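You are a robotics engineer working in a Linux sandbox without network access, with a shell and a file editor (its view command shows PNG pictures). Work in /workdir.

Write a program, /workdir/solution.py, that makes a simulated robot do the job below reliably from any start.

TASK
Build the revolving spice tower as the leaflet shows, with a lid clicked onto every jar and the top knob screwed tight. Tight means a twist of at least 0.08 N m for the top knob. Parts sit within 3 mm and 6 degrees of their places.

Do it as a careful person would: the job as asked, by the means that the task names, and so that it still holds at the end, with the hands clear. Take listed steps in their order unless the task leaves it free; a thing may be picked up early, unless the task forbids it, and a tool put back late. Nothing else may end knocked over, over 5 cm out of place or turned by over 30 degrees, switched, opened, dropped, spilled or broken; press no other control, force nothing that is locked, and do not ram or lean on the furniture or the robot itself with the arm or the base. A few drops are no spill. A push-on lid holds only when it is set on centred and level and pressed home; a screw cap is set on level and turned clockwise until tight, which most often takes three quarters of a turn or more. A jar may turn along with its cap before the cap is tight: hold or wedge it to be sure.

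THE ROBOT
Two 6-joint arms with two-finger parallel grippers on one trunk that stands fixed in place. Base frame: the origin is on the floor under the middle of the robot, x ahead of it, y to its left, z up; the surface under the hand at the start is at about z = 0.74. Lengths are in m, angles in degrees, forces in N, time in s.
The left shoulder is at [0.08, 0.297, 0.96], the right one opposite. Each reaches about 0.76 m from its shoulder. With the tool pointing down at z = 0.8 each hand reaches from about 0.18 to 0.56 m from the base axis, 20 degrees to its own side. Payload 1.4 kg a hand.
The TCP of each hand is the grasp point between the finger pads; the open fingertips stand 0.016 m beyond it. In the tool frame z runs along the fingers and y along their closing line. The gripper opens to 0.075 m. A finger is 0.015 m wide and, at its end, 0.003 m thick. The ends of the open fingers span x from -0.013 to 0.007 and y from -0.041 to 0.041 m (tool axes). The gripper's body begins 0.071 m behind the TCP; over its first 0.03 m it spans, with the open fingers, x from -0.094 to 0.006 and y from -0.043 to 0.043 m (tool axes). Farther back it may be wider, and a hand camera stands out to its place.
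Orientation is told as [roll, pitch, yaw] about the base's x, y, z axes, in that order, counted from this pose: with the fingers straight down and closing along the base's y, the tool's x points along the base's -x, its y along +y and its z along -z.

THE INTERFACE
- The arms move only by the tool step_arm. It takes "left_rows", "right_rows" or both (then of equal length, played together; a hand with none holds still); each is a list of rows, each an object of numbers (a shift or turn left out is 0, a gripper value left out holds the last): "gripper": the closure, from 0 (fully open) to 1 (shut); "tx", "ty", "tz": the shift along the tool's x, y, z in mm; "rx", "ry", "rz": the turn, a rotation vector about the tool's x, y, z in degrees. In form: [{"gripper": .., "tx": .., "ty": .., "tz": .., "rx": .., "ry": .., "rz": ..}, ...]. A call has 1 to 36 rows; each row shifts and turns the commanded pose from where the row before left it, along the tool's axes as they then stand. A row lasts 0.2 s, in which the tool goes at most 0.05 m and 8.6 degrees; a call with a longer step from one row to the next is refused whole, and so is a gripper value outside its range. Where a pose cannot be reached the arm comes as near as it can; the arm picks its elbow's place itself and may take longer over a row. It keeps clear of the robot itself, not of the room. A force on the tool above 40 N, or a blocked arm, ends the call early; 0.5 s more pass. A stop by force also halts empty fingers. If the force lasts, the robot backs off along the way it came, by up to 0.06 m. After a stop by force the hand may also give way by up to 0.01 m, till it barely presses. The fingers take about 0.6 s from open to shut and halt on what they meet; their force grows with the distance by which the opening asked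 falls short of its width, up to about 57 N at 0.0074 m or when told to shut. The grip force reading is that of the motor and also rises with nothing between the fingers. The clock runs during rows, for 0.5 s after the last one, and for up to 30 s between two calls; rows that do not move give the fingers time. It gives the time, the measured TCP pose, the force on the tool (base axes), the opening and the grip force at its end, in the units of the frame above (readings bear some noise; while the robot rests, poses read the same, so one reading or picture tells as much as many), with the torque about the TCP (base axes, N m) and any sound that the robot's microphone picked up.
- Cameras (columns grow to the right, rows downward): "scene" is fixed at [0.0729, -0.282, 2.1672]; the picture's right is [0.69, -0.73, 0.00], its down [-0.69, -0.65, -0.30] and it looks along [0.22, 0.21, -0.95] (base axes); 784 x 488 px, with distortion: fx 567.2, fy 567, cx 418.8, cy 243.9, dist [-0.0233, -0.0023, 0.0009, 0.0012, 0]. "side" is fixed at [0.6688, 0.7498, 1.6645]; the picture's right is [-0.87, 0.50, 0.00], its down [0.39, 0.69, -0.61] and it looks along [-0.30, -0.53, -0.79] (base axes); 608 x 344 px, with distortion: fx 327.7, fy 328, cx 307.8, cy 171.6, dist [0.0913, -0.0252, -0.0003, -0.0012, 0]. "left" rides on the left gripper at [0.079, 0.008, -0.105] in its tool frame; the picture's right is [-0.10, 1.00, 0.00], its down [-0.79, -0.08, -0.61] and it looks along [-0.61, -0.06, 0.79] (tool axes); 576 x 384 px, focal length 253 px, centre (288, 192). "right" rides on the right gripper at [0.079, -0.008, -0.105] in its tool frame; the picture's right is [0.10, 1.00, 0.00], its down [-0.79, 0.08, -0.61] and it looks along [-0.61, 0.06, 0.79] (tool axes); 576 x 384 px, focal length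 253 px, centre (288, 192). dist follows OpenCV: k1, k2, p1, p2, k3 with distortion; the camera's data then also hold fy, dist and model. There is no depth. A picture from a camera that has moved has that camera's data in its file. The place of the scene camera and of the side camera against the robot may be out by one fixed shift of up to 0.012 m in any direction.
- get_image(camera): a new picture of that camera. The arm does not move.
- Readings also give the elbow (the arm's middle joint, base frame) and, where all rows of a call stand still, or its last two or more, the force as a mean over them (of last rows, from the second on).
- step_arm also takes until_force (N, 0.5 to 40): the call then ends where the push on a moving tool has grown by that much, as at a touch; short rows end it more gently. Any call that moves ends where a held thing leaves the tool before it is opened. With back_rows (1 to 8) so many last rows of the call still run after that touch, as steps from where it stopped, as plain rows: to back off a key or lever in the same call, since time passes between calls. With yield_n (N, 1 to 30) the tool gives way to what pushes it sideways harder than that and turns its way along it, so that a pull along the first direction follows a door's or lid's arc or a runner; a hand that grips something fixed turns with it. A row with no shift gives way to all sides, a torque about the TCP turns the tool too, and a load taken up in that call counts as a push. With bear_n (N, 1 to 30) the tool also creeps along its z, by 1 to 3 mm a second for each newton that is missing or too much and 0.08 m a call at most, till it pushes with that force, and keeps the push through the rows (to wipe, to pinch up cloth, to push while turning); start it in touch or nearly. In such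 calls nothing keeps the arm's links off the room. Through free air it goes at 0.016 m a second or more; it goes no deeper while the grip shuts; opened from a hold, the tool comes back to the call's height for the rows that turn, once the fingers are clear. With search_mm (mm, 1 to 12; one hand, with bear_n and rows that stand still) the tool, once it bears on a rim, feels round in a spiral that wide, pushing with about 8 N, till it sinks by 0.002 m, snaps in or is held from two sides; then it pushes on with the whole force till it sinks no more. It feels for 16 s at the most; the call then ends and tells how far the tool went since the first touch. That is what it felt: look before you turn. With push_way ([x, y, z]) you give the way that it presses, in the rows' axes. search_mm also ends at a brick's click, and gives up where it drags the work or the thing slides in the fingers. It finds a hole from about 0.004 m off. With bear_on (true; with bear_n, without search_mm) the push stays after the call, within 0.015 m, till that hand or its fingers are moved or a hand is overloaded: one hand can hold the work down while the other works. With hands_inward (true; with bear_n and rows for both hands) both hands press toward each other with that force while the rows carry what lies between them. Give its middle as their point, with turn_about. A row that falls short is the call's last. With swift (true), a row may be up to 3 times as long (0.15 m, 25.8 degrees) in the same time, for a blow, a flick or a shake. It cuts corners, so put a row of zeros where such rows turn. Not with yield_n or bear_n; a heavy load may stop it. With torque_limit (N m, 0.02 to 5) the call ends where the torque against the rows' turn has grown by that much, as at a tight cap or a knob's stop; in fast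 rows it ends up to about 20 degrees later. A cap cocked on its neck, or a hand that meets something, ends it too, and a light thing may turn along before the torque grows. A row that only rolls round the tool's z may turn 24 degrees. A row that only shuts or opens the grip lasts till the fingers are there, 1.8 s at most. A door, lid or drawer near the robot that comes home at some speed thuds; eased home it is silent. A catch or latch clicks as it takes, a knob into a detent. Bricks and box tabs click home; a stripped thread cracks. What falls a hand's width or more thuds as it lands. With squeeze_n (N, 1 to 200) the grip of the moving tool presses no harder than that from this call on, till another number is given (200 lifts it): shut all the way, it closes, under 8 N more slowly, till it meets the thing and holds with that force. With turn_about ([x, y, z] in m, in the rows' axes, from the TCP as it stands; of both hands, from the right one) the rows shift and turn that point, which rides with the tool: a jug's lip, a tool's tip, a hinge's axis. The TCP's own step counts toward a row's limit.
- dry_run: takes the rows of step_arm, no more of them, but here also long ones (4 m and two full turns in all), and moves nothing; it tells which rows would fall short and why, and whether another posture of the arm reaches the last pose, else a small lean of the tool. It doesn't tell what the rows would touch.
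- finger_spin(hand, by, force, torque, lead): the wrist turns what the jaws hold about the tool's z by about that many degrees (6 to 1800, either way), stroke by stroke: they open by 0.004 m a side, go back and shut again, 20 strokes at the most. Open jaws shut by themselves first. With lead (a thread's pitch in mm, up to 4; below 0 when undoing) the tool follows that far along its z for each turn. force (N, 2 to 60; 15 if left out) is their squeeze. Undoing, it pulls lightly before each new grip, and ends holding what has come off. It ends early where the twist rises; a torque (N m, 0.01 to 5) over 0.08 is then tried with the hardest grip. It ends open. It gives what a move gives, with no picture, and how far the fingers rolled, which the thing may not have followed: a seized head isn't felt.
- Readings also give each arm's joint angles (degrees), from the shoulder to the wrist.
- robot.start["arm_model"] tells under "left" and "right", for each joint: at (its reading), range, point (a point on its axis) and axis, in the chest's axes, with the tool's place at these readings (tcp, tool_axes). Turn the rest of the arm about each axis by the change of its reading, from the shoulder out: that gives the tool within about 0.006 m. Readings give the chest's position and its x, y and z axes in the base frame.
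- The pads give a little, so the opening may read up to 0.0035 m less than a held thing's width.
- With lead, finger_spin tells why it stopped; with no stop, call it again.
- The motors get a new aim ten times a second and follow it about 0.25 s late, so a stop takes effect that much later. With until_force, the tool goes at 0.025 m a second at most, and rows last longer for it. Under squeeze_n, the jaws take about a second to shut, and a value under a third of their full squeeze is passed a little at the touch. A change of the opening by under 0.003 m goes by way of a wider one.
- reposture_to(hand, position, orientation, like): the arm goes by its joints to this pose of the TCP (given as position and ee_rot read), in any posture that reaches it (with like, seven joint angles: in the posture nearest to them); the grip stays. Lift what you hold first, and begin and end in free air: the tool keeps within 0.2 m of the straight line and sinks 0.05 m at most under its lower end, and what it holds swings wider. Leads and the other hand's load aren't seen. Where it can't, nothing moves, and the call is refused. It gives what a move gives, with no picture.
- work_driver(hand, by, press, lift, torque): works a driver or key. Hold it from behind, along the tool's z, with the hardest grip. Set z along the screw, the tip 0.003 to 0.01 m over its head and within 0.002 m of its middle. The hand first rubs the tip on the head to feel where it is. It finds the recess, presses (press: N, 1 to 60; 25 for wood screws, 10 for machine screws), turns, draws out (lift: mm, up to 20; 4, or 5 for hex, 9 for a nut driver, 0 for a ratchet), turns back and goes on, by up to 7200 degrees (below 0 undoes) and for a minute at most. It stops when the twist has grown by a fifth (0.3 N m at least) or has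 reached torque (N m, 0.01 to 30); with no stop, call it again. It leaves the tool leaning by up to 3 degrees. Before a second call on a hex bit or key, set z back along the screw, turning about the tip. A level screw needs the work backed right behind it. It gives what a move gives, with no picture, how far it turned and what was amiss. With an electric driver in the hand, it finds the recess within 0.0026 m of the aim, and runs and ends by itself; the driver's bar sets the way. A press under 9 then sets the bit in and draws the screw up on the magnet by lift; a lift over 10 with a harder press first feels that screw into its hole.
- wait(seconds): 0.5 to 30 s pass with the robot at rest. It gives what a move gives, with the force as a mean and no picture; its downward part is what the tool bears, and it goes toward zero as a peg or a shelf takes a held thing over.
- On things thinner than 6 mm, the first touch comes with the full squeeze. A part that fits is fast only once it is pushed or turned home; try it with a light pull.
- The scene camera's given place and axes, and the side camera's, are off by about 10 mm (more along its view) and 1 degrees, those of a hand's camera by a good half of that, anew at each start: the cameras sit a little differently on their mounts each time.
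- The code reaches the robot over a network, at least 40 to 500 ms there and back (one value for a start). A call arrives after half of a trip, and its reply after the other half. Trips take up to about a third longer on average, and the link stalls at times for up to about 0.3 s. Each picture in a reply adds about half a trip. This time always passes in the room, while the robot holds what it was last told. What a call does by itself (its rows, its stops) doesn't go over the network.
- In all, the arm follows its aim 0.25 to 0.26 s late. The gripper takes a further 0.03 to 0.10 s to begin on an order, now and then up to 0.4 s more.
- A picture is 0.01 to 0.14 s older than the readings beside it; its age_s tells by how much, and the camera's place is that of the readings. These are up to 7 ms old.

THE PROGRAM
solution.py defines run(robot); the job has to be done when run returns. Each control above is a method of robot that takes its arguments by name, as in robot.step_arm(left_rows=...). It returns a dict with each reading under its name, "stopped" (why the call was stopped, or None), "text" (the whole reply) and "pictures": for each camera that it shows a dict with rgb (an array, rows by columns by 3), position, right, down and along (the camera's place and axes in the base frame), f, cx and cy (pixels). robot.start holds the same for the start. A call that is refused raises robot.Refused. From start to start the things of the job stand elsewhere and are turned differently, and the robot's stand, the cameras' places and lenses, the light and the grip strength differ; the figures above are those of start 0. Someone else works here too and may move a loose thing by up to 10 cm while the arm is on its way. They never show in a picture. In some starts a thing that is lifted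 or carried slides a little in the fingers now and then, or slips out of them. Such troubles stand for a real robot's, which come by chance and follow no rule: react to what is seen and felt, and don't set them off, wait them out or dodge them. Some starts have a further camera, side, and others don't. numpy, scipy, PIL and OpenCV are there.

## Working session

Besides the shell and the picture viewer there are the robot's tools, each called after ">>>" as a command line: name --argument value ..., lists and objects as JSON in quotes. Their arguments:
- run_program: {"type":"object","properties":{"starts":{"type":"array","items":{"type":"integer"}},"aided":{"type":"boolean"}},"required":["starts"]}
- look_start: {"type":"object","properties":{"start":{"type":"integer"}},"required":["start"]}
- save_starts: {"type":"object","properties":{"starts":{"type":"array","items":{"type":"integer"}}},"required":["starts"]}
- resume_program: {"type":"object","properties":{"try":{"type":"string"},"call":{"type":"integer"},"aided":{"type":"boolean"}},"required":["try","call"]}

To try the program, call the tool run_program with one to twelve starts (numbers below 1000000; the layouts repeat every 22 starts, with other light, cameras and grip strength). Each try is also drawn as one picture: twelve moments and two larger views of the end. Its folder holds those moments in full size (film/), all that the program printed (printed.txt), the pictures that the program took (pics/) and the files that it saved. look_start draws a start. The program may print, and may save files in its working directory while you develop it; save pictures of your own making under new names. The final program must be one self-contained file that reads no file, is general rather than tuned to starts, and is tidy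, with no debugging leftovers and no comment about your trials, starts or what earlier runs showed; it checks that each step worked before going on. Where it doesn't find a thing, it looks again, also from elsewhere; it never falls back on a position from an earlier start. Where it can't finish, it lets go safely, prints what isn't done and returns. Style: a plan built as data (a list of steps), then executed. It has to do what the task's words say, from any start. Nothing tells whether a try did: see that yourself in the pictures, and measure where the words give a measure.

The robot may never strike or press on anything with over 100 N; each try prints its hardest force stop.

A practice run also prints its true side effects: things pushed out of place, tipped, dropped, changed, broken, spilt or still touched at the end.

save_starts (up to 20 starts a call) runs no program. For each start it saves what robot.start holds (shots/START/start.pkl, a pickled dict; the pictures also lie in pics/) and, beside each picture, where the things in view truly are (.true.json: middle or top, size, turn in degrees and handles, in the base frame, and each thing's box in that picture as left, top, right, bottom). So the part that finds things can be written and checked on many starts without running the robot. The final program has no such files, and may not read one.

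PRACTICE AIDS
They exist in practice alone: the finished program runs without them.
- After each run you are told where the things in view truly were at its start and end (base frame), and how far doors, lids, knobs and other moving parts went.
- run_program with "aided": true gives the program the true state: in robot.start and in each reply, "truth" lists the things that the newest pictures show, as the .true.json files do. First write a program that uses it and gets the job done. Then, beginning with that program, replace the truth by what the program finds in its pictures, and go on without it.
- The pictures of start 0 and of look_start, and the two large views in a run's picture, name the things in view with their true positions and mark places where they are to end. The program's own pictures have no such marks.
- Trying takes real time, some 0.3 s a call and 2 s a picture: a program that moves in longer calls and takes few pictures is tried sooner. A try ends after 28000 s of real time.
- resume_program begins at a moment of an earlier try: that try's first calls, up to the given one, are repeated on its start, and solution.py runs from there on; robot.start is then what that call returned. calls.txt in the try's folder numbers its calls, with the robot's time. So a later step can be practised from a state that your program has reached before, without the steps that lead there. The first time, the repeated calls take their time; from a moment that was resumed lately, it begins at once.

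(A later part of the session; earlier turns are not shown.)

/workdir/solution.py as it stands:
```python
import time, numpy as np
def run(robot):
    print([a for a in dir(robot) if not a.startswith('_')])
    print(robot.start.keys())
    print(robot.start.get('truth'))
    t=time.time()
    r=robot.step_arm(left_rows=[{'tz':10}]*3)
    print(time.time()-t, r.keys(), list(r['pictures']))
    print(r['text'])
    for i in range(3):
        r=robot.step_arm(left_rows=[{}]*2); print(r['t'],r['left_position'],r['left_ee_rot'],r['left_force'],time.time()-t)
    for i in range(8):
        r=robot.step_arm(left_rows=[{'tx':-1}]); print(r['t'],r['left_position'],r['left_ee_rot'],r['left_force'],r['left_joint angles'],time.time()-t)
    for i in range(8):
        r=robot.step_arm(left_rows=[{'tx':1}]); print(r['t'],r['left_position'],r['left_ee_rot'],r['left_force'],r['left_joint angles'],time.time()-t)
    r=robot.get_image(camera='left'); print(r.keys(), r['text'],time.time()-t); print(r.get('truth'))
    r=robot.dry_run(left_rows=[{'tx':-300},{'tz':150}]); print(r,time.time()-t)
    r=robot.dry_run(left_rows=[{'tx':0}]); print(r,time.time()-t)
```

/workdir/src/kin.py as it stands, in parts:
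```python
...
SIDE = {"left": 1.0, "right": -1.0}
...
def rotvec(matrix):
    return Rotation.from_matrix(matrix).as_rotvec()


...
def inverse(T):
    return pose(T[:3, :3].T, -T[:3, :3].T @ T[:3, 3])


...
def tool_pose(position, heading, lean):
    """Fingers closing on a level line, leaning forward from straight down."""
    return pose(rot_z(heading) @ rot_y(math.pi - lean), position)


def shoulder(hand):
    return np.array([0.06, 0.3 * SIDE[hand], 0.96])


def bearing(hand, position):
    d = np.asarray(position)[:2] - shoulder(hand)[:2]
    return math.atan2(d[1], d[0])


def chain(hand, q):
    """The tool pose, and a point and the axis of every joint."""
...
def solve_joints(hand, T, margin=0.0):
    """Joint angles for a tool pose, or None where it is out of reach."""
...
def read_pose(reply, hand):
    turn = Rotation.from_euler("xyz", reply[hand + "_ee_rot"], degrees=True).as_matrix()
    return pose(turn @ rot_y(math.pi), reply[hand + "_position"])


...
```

View /workdir/dev/v.png

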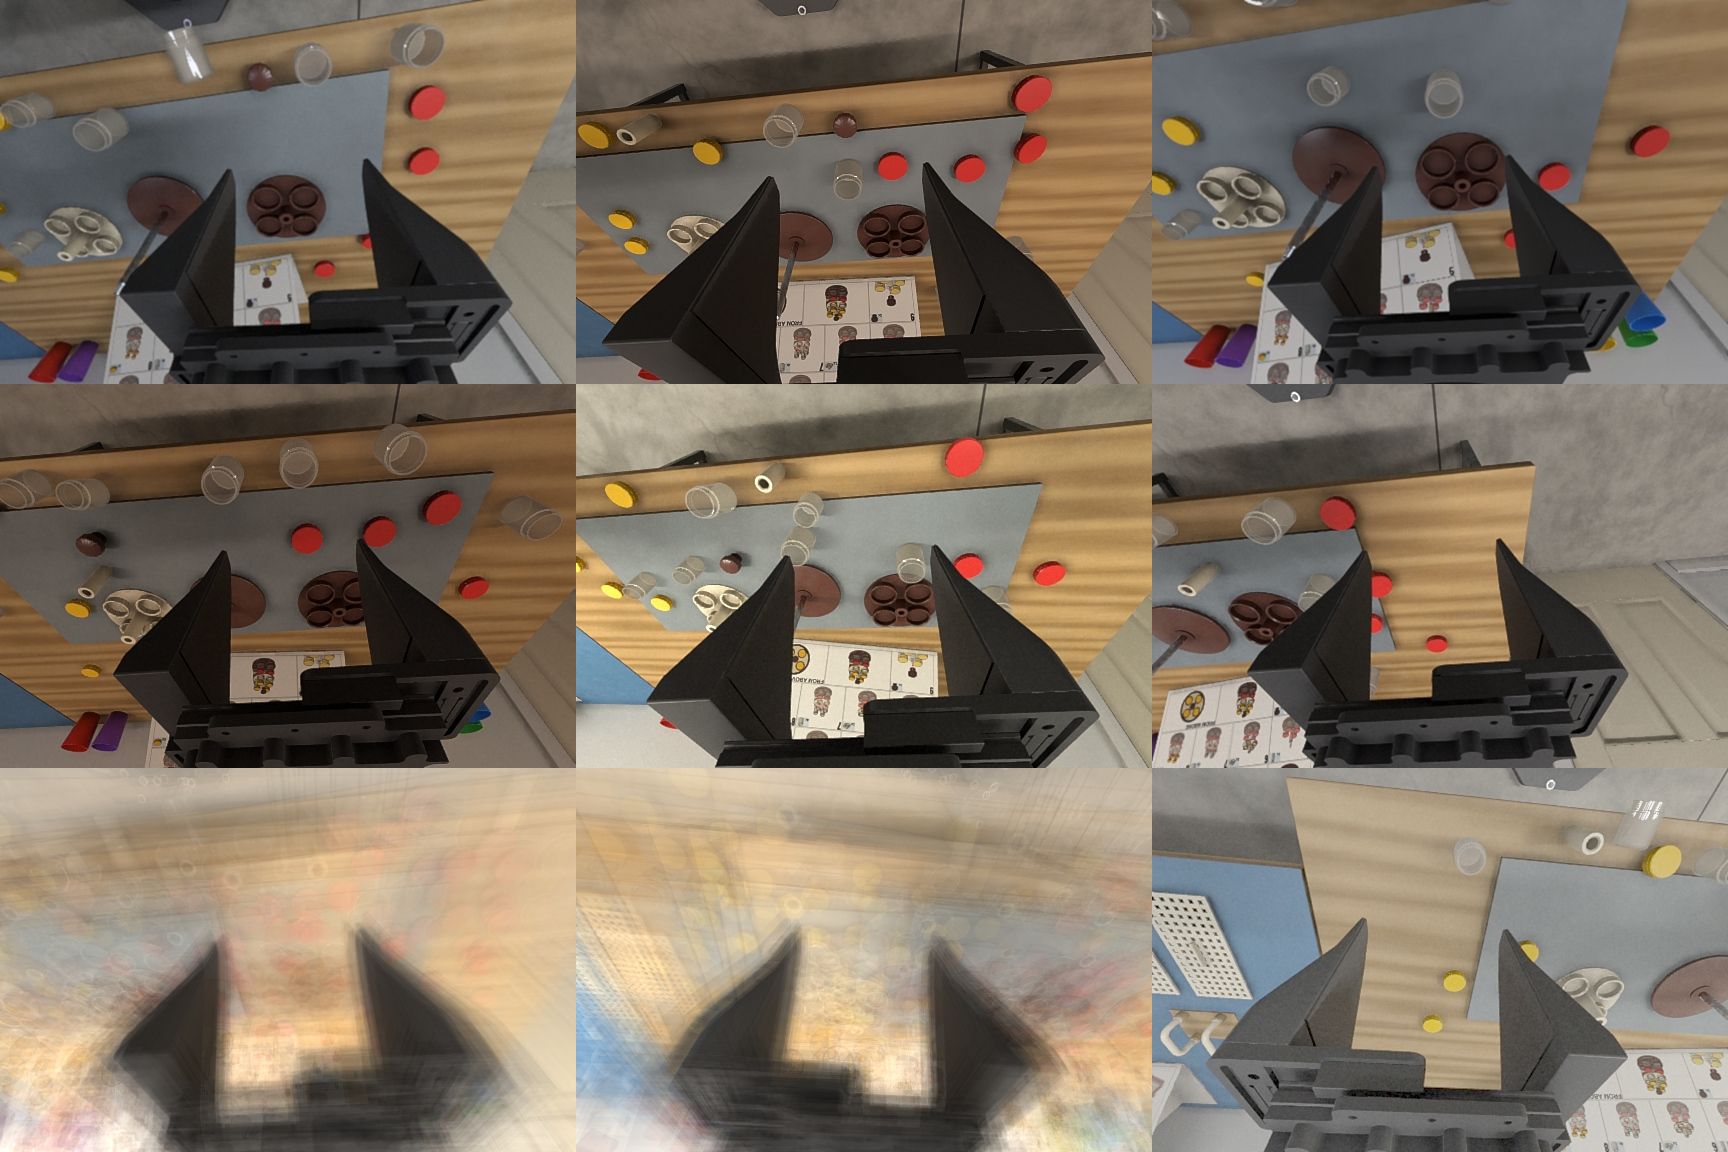

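```bash
cd /workdir && cat > dev/col1.py <<'E'

import pickle, time
class Rig:
    def __init__(self, robot):
        self.robot=robot; self.last=robot.start
        self.cmd={h:tool_pose(read_pose(robot.start,h)[:3,3],0,0) for h in SIDE}
        self.log=[]; self.shots=[]
    def rows(self,h,poses,grip=None):
        out=[];T=self.cmd[h]
        for P in poses:
            D=inverse(T)@P; r=np.degrees(rotvec(D[:3,:3])); t=D[:3,3]*1e3
            row=dict(zip(('tx','ty','tz','rx','ry','rz'),map(float,[*t,*r])))
            if grip is not None: row['gripper']=grip
            out.append(row);T=P
        self.cmd[h]=T
        return out
    def path(self,h,T,n=None):
        q0=solve_joints(h,self.cmd[h],-.1);q1=solve_joints(h,T)
        if n is None:
            for n in range(1,80):
                P=[chain(h,q0+(q1-q0)*k/n)[0] for k in range(n+1)]
                if all(np.linalg.norm(a[:3,3]-b[:3,3])<.045 and np.linalg.norm(rotvec(a[:3,:3].T@b[:3,:3]))<np.radians(8) for a,b in zip(P,P[1:])): return n
        return [chain(h,q0+(q1-q0)*k/n)[0] for k in range(1,n+1)]
    def go(self,grip=None,**tg):
        n=max(self.path(h,T) for h,T in tg.items())
        P={h:self.path(h,T,n)+[T] for h,T in tg.items()}
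        for i in range(0,n+1,36):
            self.step(**{h+'_rows':self.rows(h,p[i:i+36],grip) for h,p in P.items()})
    def step(self,**kw):
        self.last=self.robot.step_arm(**kw)
        if self.last['stopped']: print('STOP',self.last['stopped'])
        self.log.append(({h:c.copy() for h,c in self.cmd.items()},{k:v for k,v in self.last.items() if k!='truth'}))
        return self.last
    def shot(self,cam,tag=''):
        r=self.robot.get_image(camera=cam)
        self.shots.append(dict(cam=cam,tag=tag,pic=r['pictures'][cam],read={k:v for k,v in self.last.items() if k not in('truth','pictures')},truth=r.get('truth'),cmd={h:c.copy() for h,c in self.cmd.items()}))
    def save(self):
        pickle.dump(dict(log=self.log,shots=self.shots,start=self.robot.start),open('data.pkl','wb'))
E
cat > dev/exp1.py <<'E'
def run(robot):
    t0=time.time()
    g=Rig(robot); rad=np.radians
    truth=robot.start['truth']; foot=np.array([t for t in truth if 'foot' in t['name']][0]['centre'])
    park={h:tool_pose([0.12,0.56*s,1.0],s*rad(75),rad(10)) for h,s in SIDE.items()}
    for h in SIDE: g.shot(h,'start')
    for gr in (0.4,0.7,1.0,0.0):
        g.step(left_rows=[{'gripper':gr}]*2,right_rows=[{'gripper':gr}]*2)
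        if gr:
            for h in SIDE: g.shot(h,'grip')
    g.go(**park); g.shot('scene','parked')
    if 'side' in robot.start['pictures']: g.shot('side','parked')
    rng=np.random.default_rng(1)
    for h,s in SIDE.items():
        k=0
        while k<18:
            r=rng.uniform(0.15,0.55); az=rad(rng.uniform(-65,35))*s
            p=shoulder(h)+[r*np.cos(az),r*np.sin(az),rng.uniform(0.02,0.1)]
            T=tool_pose(p,az+rad(rng.uniform(-50,50)),rad(rng.uniform(-25,35)))
            if p[0]>foot[0]+0.02 or p[0]<0.2 or solve_joints(h,T,rad(4)) is None: continue
            g.go(**{h:T}); g.shot(h,'cal'); k+=1
        seen=set()
        for t in truth:
            c=np.array(t['centre']); key=(t['name'],t['tilt']>5,t['foot_top_z'][0]>.745)
            if key in seen or (c[1]-foot[1])*s<-0.02: continue
            az=bearing(h,c)
            p=np.array([c[0],c[1],t['foot_top_z'][1]+0.04])
            if 'foot' not in t['name'] and np.linalg.norm((c-foot)[:2])<0.15: continue
            for lean in range(0,46,5):
                T=tool_pose(p,az,rad(lean)); H=tool_pose([p[0]-.03,p[1],1.0],az,rad(lean+15))
                if solve_joints(h,T,rad(3)) is not None and solve_joints(h,H,rad(3)) is not None: break
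            else: continue
            seen.add(key)
            g.go(**{h:H}); g.go(**{h:T}); g.shot(h,t['name']); g.go(**{h:H})
        g.go(**{h:park[h]})
    g.save(); print('real',t0,time.time()-t0)
E
cat src/kin.py dev/col1.py dev/exp1.py > solution.py
```

```text
(no output)
```

>>> run_program --starts '[1,9,6,3]' --aided true

```text
start 1: the program ran to its end; ended at 192 s after 145 calls; force stops 0; side effects: none; picture: runs/004_start1/film.png
truly, at the start (base frame, m): spice tower foot middle [0.49, 0.09, 0.838], turned -90.0 degrees; large carousel middle [0.523, 0.302, 0.764], turned 84.0 degrees; large spice jar middle [0.258, 0.217, 0.761], turned 96.0 degrees; large spice jar middle [0.327, 0.073, 0.776], turned 114.0 degrees; large spice jar middle [0.283, 0.491, 0.767], turned 131.0 degrees; large spice jar middle [0.287, 0.367, 0.767], turned -94.0 degrees; small carousel middle [0.528, -0.095, 0.78], turned -90.0 degrees; small spice jar middle [0.521, -0.199, 0.772], turned 57.0 degrees; small spice jar middle [0.309, -0.333, 0.763], turned 14.0 degrees; small spice jar middle [0.259, -0.145, 0.758], turned 88.0 degrees; small spice jar middle [0.292, -0.022, 0.763], turned -62.0 degrees; spacer tube middle [0.278, -0.21, 0.767], turned -85.0 degrees; large spice jar lid middle [0.458, 0.538, 0.746], turned 98.0 degrees; large spice jar lid middle [0.627, 0.465, 0.751], turned 59.0 degrees; large spice jar lid middle [0.71, 0.363, 0.746], turned 159.0 degrees; large spice jar lid middle [0.361, 0.526, 0.746], turned -67.0 degrees
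truly, at the end (base frame, m): spice tower foot middle [0.49, 0.09, 0.838], turned -90.0 degrees; large carousel middle [0.523, 0.302, 0.764], turned 84.0 degrees; large spice jar middle [0.258, 0.217, 0.761], turned 96.0 degrees; large spice jar middle [0.327, 0.073, 0.776], turned 114.0 degrees; large spice jar middle [0.283, 0.491, 0.767], turned 131.0 degrees; large spice jar middle [0.287, 0.367, 0.767], turned -94.0 degrees; small carousel middle [0.528, -0.095, 0.78], turned -90.0 degrees; small spice jar middle [0.521, -0.199, 0.772], turned 57.0 degrees; small spice jar middle [0.309, -0.333, 0.763], turned 14.0 degrees; small spice jar middle [0.259, -0.145, 0.758], turned 88.0 degrees; small spice jar middle [0.292, -0.022, 0.763], turned -62.0 degrees; spacer tube middle [0.278, -0.21, 0.767], turned -85.0 degrees; large spice jar lid middle [0.458, 0.538, 0.746], turned 98.0 degrees; large spice jar lid middle [0.627, 0.465, 0.751], turned 59.0 degrees; large spice jar lid middle [0.71, 0.363, 0.746], turned 159.0 degrees; large spice jar lid middle [0.361, 0.526, 0.746], turned -67.0 degrees
real 1798024666.484799 149.56423377990723

start 9: the program ran to its end; ended at 239 s after 133 calls; force stops 0; side effects: none; picture: runs/004_start9/film.png
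truly, at the start (base frame, m): spice tower foot middle [0.54, 0.04, 0.838], turned -90.0 degrees; large carousel middle [0.578, 0.225, 0.764], turned -90.0 degrees; large spice jar middle [0.433, 0.489, 0.767], turned -168.0 degrees; large spice jar middle [0.331, 0.202, 0.767], turned 156.0 degrees; large spice jar middle [0.549, 0.37, 0.776], turned 151.0 degrees; large spice jar middle [0.378, 0.377, 0.776], turned -42.0 degrees; small carousel middle [0.578, -0.145, 0.78], turned -90.0 degrees; small spice jar middle [0.339, -0.037, 0.763], turned -13.0 degrees; small spice jar middle [0.342, -0.105, 0.763], turned 77.0 degrees; small spice jar middle [0.471, -0.167, 0.772], turned -103.0 degrees; small spice jar middle [0.369, -0.39, 0.763], turned -140.0 degrees; spacer tube middle [0.344, 0.255, 0.767], turned -95.0 degrees; large spice jar lid middle [0.353, 0.474, 0.746], turned 19.0 degrees; large spice jar lid middle [0.438, 0.199, 0.755], turned -26.0 degrees; large spice jar lid middle [0.735, 0.384, 0.746], turned -118.0 degrees; large spice jar lid middle [0.51, 0.519, 0.746], turned -34.0 degrees
truly, at the end (base frame, m): spice tower foot middle [0.54, 0.04, 0.838], turned -90.0 degrees; large carousel middle [0.578, 0.225, 0.764], turned -90.0 degrees; large spice jar middle [0.433, 0.489, 0.767], turned -168.0 degrees; large spice jar middle [0.331, 0.202, 0.767], turned 156.0 degrees; large spice jar middle [0.549, 0.37, 0.776], turned 151.0 degrees; large spice jar middle [0.378, 0.377, 0.776], turned -42.0 degrees; small carousel middle [0.578, -0.145, 0.78], turned -90.0 degrees; small spice jar middle [0.339, -0.037, 0.763], turned -13.0 degrees; small spice jar middle [0.342, -0.105, 0.763], turned 77.0 degrees; small spice jar middle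 [0.471, -0.167, 0.772], turned -103.0 degrees; small spice jar middle [0.369, -0.39, 0.763], turned -140.0 degrees; spacer tube middle [0.344, 0.255, 0.767], turned -95.0 degrees; large spice jar lid middle [0.353, 0.474, 0.746], turned 19.0 degrees; large spice jar lid middle [0.438, 0.199, 0.755], turned -26.0 degrees; large spice jar lid middle [0.735, 0.384, 0.746], turned -118.0 degrees; large spice jar lid middle [0.51, 0.519, 0.746], turned -34.0 degrees
real 1798024664.7196755 169.78362655639648

start 6: the program ran to its end; ended at 219 s after 145 calls; force stops 0; side effects: none; picture: runs/004_start6/film.png
truly, at the start (base frame, m): spice tower foot middle [0.54, -0.06, 0.838], turned -90.0 degrees; large carousel middle [0.533, 0.11, 0.764], turned -7.0 degrees; large spice jar middle [0.345, -0.104, 0.773], turned -96.0 degrees; large spice jar middle [0.454, 0.238, 0.776], turned -33.0 degrees; large spice jar middle [0.74, 0.241, 0.767], turned 16.0 degrees; large spice jar middle [0.328, 0.22, 0.767], turned -173.0 degrees; small carousel middle [0.701, -0.442, 0.777], turned 5.0 degrees; small spice jar middle [0.329, 0.047, 0.763], turned 113.0 degrees; small spice jar middle [0.322, -0.248, 0.763], turned -114.0 degrees; small spice jar middle [0.31, -0.42, 0.758], turned 96.0 degrees; small spice jar middle [0.56, -0.535, 0.763], turned 162.0 degrees; spacer tube middle [0.404, 0.076, 0.776], turned 7.0 degrees; large spice jar lid middle [0.557, 0.292, 0.755], turned -121.0 degrees; large spice jar lid middle [0.336, 0.304, 0.746], turned 0.0 degrees; large spice jar lid middle [0.649, 0.411, 0.746], turned 144.0 degrees; large spice jar lid middle [0.466, 0.329, 0.753], turned -84.0 degrees
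truly, at the end (base frame, m): spice tower foot middle [0.54, -0.06, 0.838], turned -90.0 degrees; large carousel middle [0.533, 0.11, 0.764], turned -7.0 degrees; large spice jar middle [0.345, -0.104, 0.773], turned -96.0 degrees; large spice jar middle [0.454, 0.238, 0.776], turned -33.0 degrees; large spice jar middle [0.74, 0.241, 0.767], turned 16.0 degrees; large spice jar middle [0.328, 0.22, 0.767], turned -173.0 degrees; small carousel middle [0.701, -0.442, 0.777], turned 5.0 degrees; small spice jar middle [0.329, 0.047, 0.763], turned 113.0 degrees; small spice jar middle [0.322, -0.248, 0.763], turned -114.0 degrees; small spice jar middle [0.31, -0.42, 0.758], turned 96.0 degrees; small spice jar middle [0.56, -0.535, 0.763], turned 162.0 degrees; spacer tube middle [0.404, 0.076, 0.776], turned 7.0 degrees; large spice jar lid middle [0.557, 0.292, 0.755], turned -121.0 degrees; large spice jar lid middle [0.336, 0.304, 0.746], turned 0.0 degrees; large spice jar lid middle [0.649, 0.411, 0.746], turned 144.0 degrees; large spice jar lid middle [0.466, 0.329, 0.753], turned -84.0 degrees
real 1798024667.1939938 155.67371129989624

start 3: the program ran to its end; ended at 225 s after 141 calls; force stops 0; side effects: none; picture: runs/004_start3/film.png
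truly, at the start (base frame, m): spice tower foot middle [0.44, 0.04, 0.838], turned -90.0 degrees; large carousel middle [0.478, 0.225, 0.764], turned -90.0 degrees; large spice jar middle [0.214, 0.055, 0.767], turned 84.0 degrees; large spice jar middle [0.226, 0.2, 0.767], turned 85.0 degrees; large spice jar middle [0.238, 0.287, 0.772], turned -128.0 degrees; large spice jar middle [0.342, 0.214, 0.776], turned -27.0 degrees; small carousel middle [0.478, -0.145, 0.78], turned -90.0 degrees; small spice jar middle [0.23, -0.081, 0.763], turned 168.0 degrees; small spice jar middle [0.317, 0.079, 0.772], turned 81.0 degrees; small spice jar middle [0.311, -0.403, 0.763], turned 0.0 degrees; small spice jar middle [0.503, -0.266, 0.772], turned -83.0 degrees; spacer tube middle [0.232, -0.14, 0.767], turned -151.0 degrees; large spice jar lid middle [0.639, 0.318, 0.746], turned -28.0 degrees; large spice jar lid middle [0.225, 0.377, 0.746], turned 43.0 degrees; large spice jar lid middle [0.457, 0.502, 0.746], turned -61.0 degrees; large spice jar lid middle [0.495, 0.368, 0.755], turned -145.0 degrees
truly, at the end (base frame, m): spice tower foot middle [0.44, 0.04, 0.838], turned -90.0 degrees; large carousel middle [0.478, 0.225, 0.764], turned -90.0 degrees; large spice jar middle [0.214, 0.055, 0.767], turned 84.0 degrees; large spice jar middle [0.226, 0.2, 0.767], turned 85.0 degrees; large spice jar middle [0.238, 0.287, 0.772], turned -128.0 degrees; large spice jar middle [0.342, 0.214, 0.776], turned -27.0 degrees; small carousel middle [0.478, -0.145, 0.78], turned -90.0 degrees; small spice jar middle [0.23, -0.081, 0.763], turned 168.0 degrees; small spice jar middle [0.317, 0.079, 0.772], turned 81.0 degrees; small spice jar middle [0.311,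 -0.403, 0.763], turned 0.0 degrees; small spice jar middle [0.503, -0.266, 0.772], turned -83.0 degrees; spacer tube middle [0.232, -0.14, 0.767], turned -151.0 degrees; large spice jar lid middle [0.639, 0.318, 0.746], turned -28.0 degrees; large spice jar lid middle [0.225, 0.377, 0.746], turned 43.0 degrees; large spice jar lid middle [0.457, 0.502, 0.746], turned -61.0 degrees; large spice jar lid middle [0.495, 0.368, 0.755], turned -145.0 degrees
real 1798024661.2765286 164.4713203907013
```

```bash
cd /workdir; ls runs runs/*start1; tail -n 3 runs/*/printed.txt | cut -c1-200
```

```text
runs:
003_start0
004_start1
004_start3
004_start6
004_start9

runs/004_start1:
calls.txt
data.pkl
film
film.png
pics
printed.txt
solution.py
==> runs/003_start0/printed.txt <==
[{'name': 'spice tower foot', 'centre': [0.49, 0.09, 0.838], 'size': [0.14, 0.14, 0.178], 'yaw': -90.0, 'tilt': 0, 'foot_top_z': [0.749, 0.927]}, {'name': 'large carousel', 'centre': [0.521, 0.269, 0.
{'stopped': None, 'text': 'left hand would fall short: row 1, 2 (row 1: joint 4 at its end (1 is at the shoulder); short by 0.111 m and 0.0 degrees; no clear posture reaches the last pose from here; i
{'stopped': None, 'text': 'every row is in reach', 'every row is in reach': '', 'truth': [{'name': 'spice tower foot', 'centre': [0.49, 0.09, 0.838], 'size': [0.14, 0.14, 0.178], 'yaw': -90.0, 'tilt':

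==> runs/004_start1/printed.txt <==
real 1798024666.484799 149.56423377990723

==> runs/004_start3/printed.txt <==
real 1798024661.2765286 164.4713203907013

==> runs/004_start6/printed.txt <==
real 1798024667.1939938 155.67371129989624

==> runs/004_start9/printed.txt <==
real 1798024664.7196755 169.78362655639648
```

```bash
cd /workdir && cat > dev/util.py <<'E'
import sys,pickle,glob,json,numpy as np,cv2
sys.path.insert(0,'/workdir/src')
from PIL import Image
np.set_printoptions(precision=3,suppress=True,linewidth=220)
def montage(ims,cols,path='/workdir/dev/v.png',labels=None):
    h=max(i.shape[0] for i in ims);w=max(i.shape[1] for i in ims)
    rows=(len(ims)+cols-1)//cols
    W=np.zeros((rows*h,cols*w,3),np.uint8)
    for k,i in enumerate(ims):
        i=np.ascontiguousarray(np.clip(i,0,255).astype(np.uint8))
        if i.ndim==2:i=np.dstack([i]*3)
        i=i.copy()
        if labels: cv2.putText(i,str(labels[k]),(3,13),0,0.45,(0,255,0),1)
        W[(k//cols)*h:(k//cols)*h+i.shape[0],(k%cols)*w:(k%cols)*w+i.shape[1]]=i
    Image.fromarray(W).save(path)
def crop(im,u,v,r,z,gamma=1,ry=None):
    ry=ry or r
    M=np.array([[z,0,-(u-r)*z],[0,z,-(v-ry)*z]],float)
    o=cv2.warpAffine(im,M,(int(2*r*z),int(2*ry*z)),flags=cv2.INTER_CUBIC)
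    return (255*(o/255.)**gamma).astype(np.uint8)
def load(run): return pickle.load(open(f'/workdir/runs/{run}/data.pkl','rb'))
E
cd dev; python3 - <<'E'
from util import *
ims=[];lab=[]
for s in (1,3):
    d=load(f'004_start{s}')
    for i,x in enumerate(d['shots']):
        if x['tag'] not in('cal','grip','start','parked'):
            ims.append(crop(x['pic']['rgb'],288,140,100,1.6,0.7));lab.append(f"{s}:{i} {x['tag']}")
montage(ims,5,labels=lab)
E
```

```text
(no output)
```

View /workdir/dev/v.png

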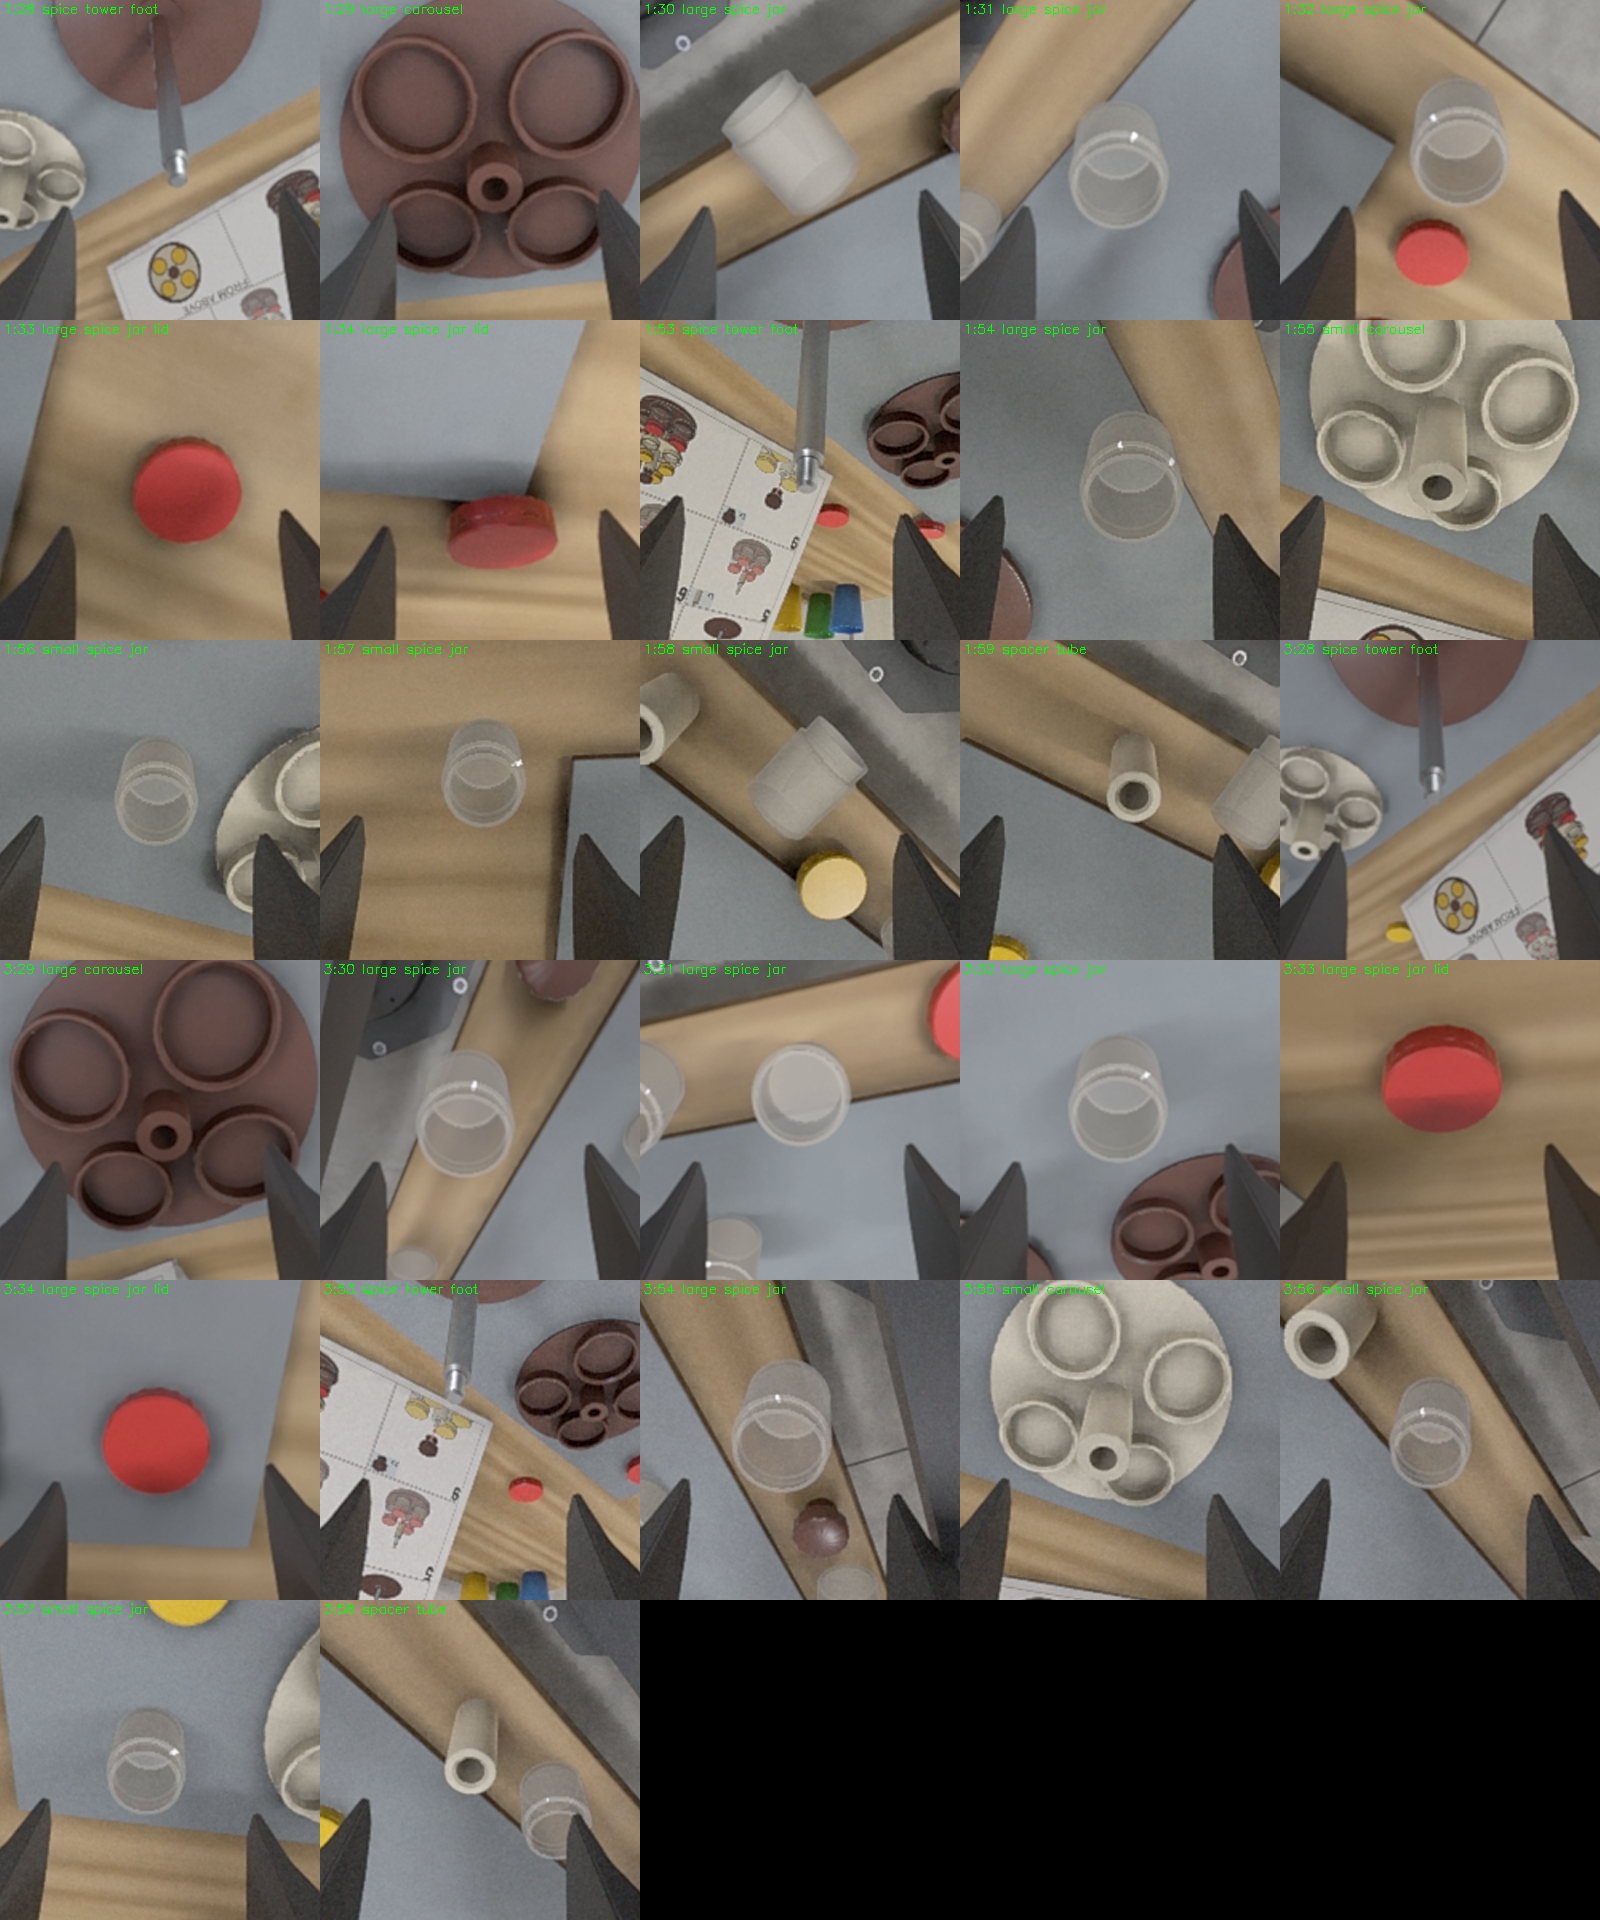

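```bash
cd /workdir/dev; python3 - <<'E'
from util import *
d=load('004_start1')
S=d['shots']
a=np.array([x['pic']['rgb'] for x in S if x['cam']=='left' and x['tag'] not in('grip',)]).astype(float)
m=a.mean(0).astype(np.uint8)
big=crop(m,308,264,228,3.5,0.55,120)
for u in range(100,540,20): cv2.putText(big,str(u),(int((u-80)*3.5)-10,12),0,0.35,(0,255,0)); cv2.line(big,(int((u-80)*3.5),14),(int((u-80)*3.5),20),(0,255,0))
for v in range(160,384,20): cv2.putText(big,str(v),(8,int((v-144)*3.5)+4),0,0.35,(0,255,0)); cv2.line(big,(0,int((v-144)*3.5)),(6,int((v-144)*3.5)),(0,255,0))
g=[x for x in S if x['cam']=='left' and x['tag']=='grip']
print([x['read']['left_finger_gap'] for x in g])
row=np.hstack([crop(x['pic']['rgb'],308,264,228,3.5/3,0.55,120) for x in g])
Image.fromarray(np.vstack([big,row[:,:big.shape[1]]])).save('v.png')
ims=[]
for s in (1,9,6,3):
    d=load(f'004_start{s}')
    ims+= [x['pic']['rgb'] for x in d['shots'] if x['cam']=='scene']
montage(ims,2,'v2.png')
E
```

```text
[0.045, 0.023, 0.0]
```

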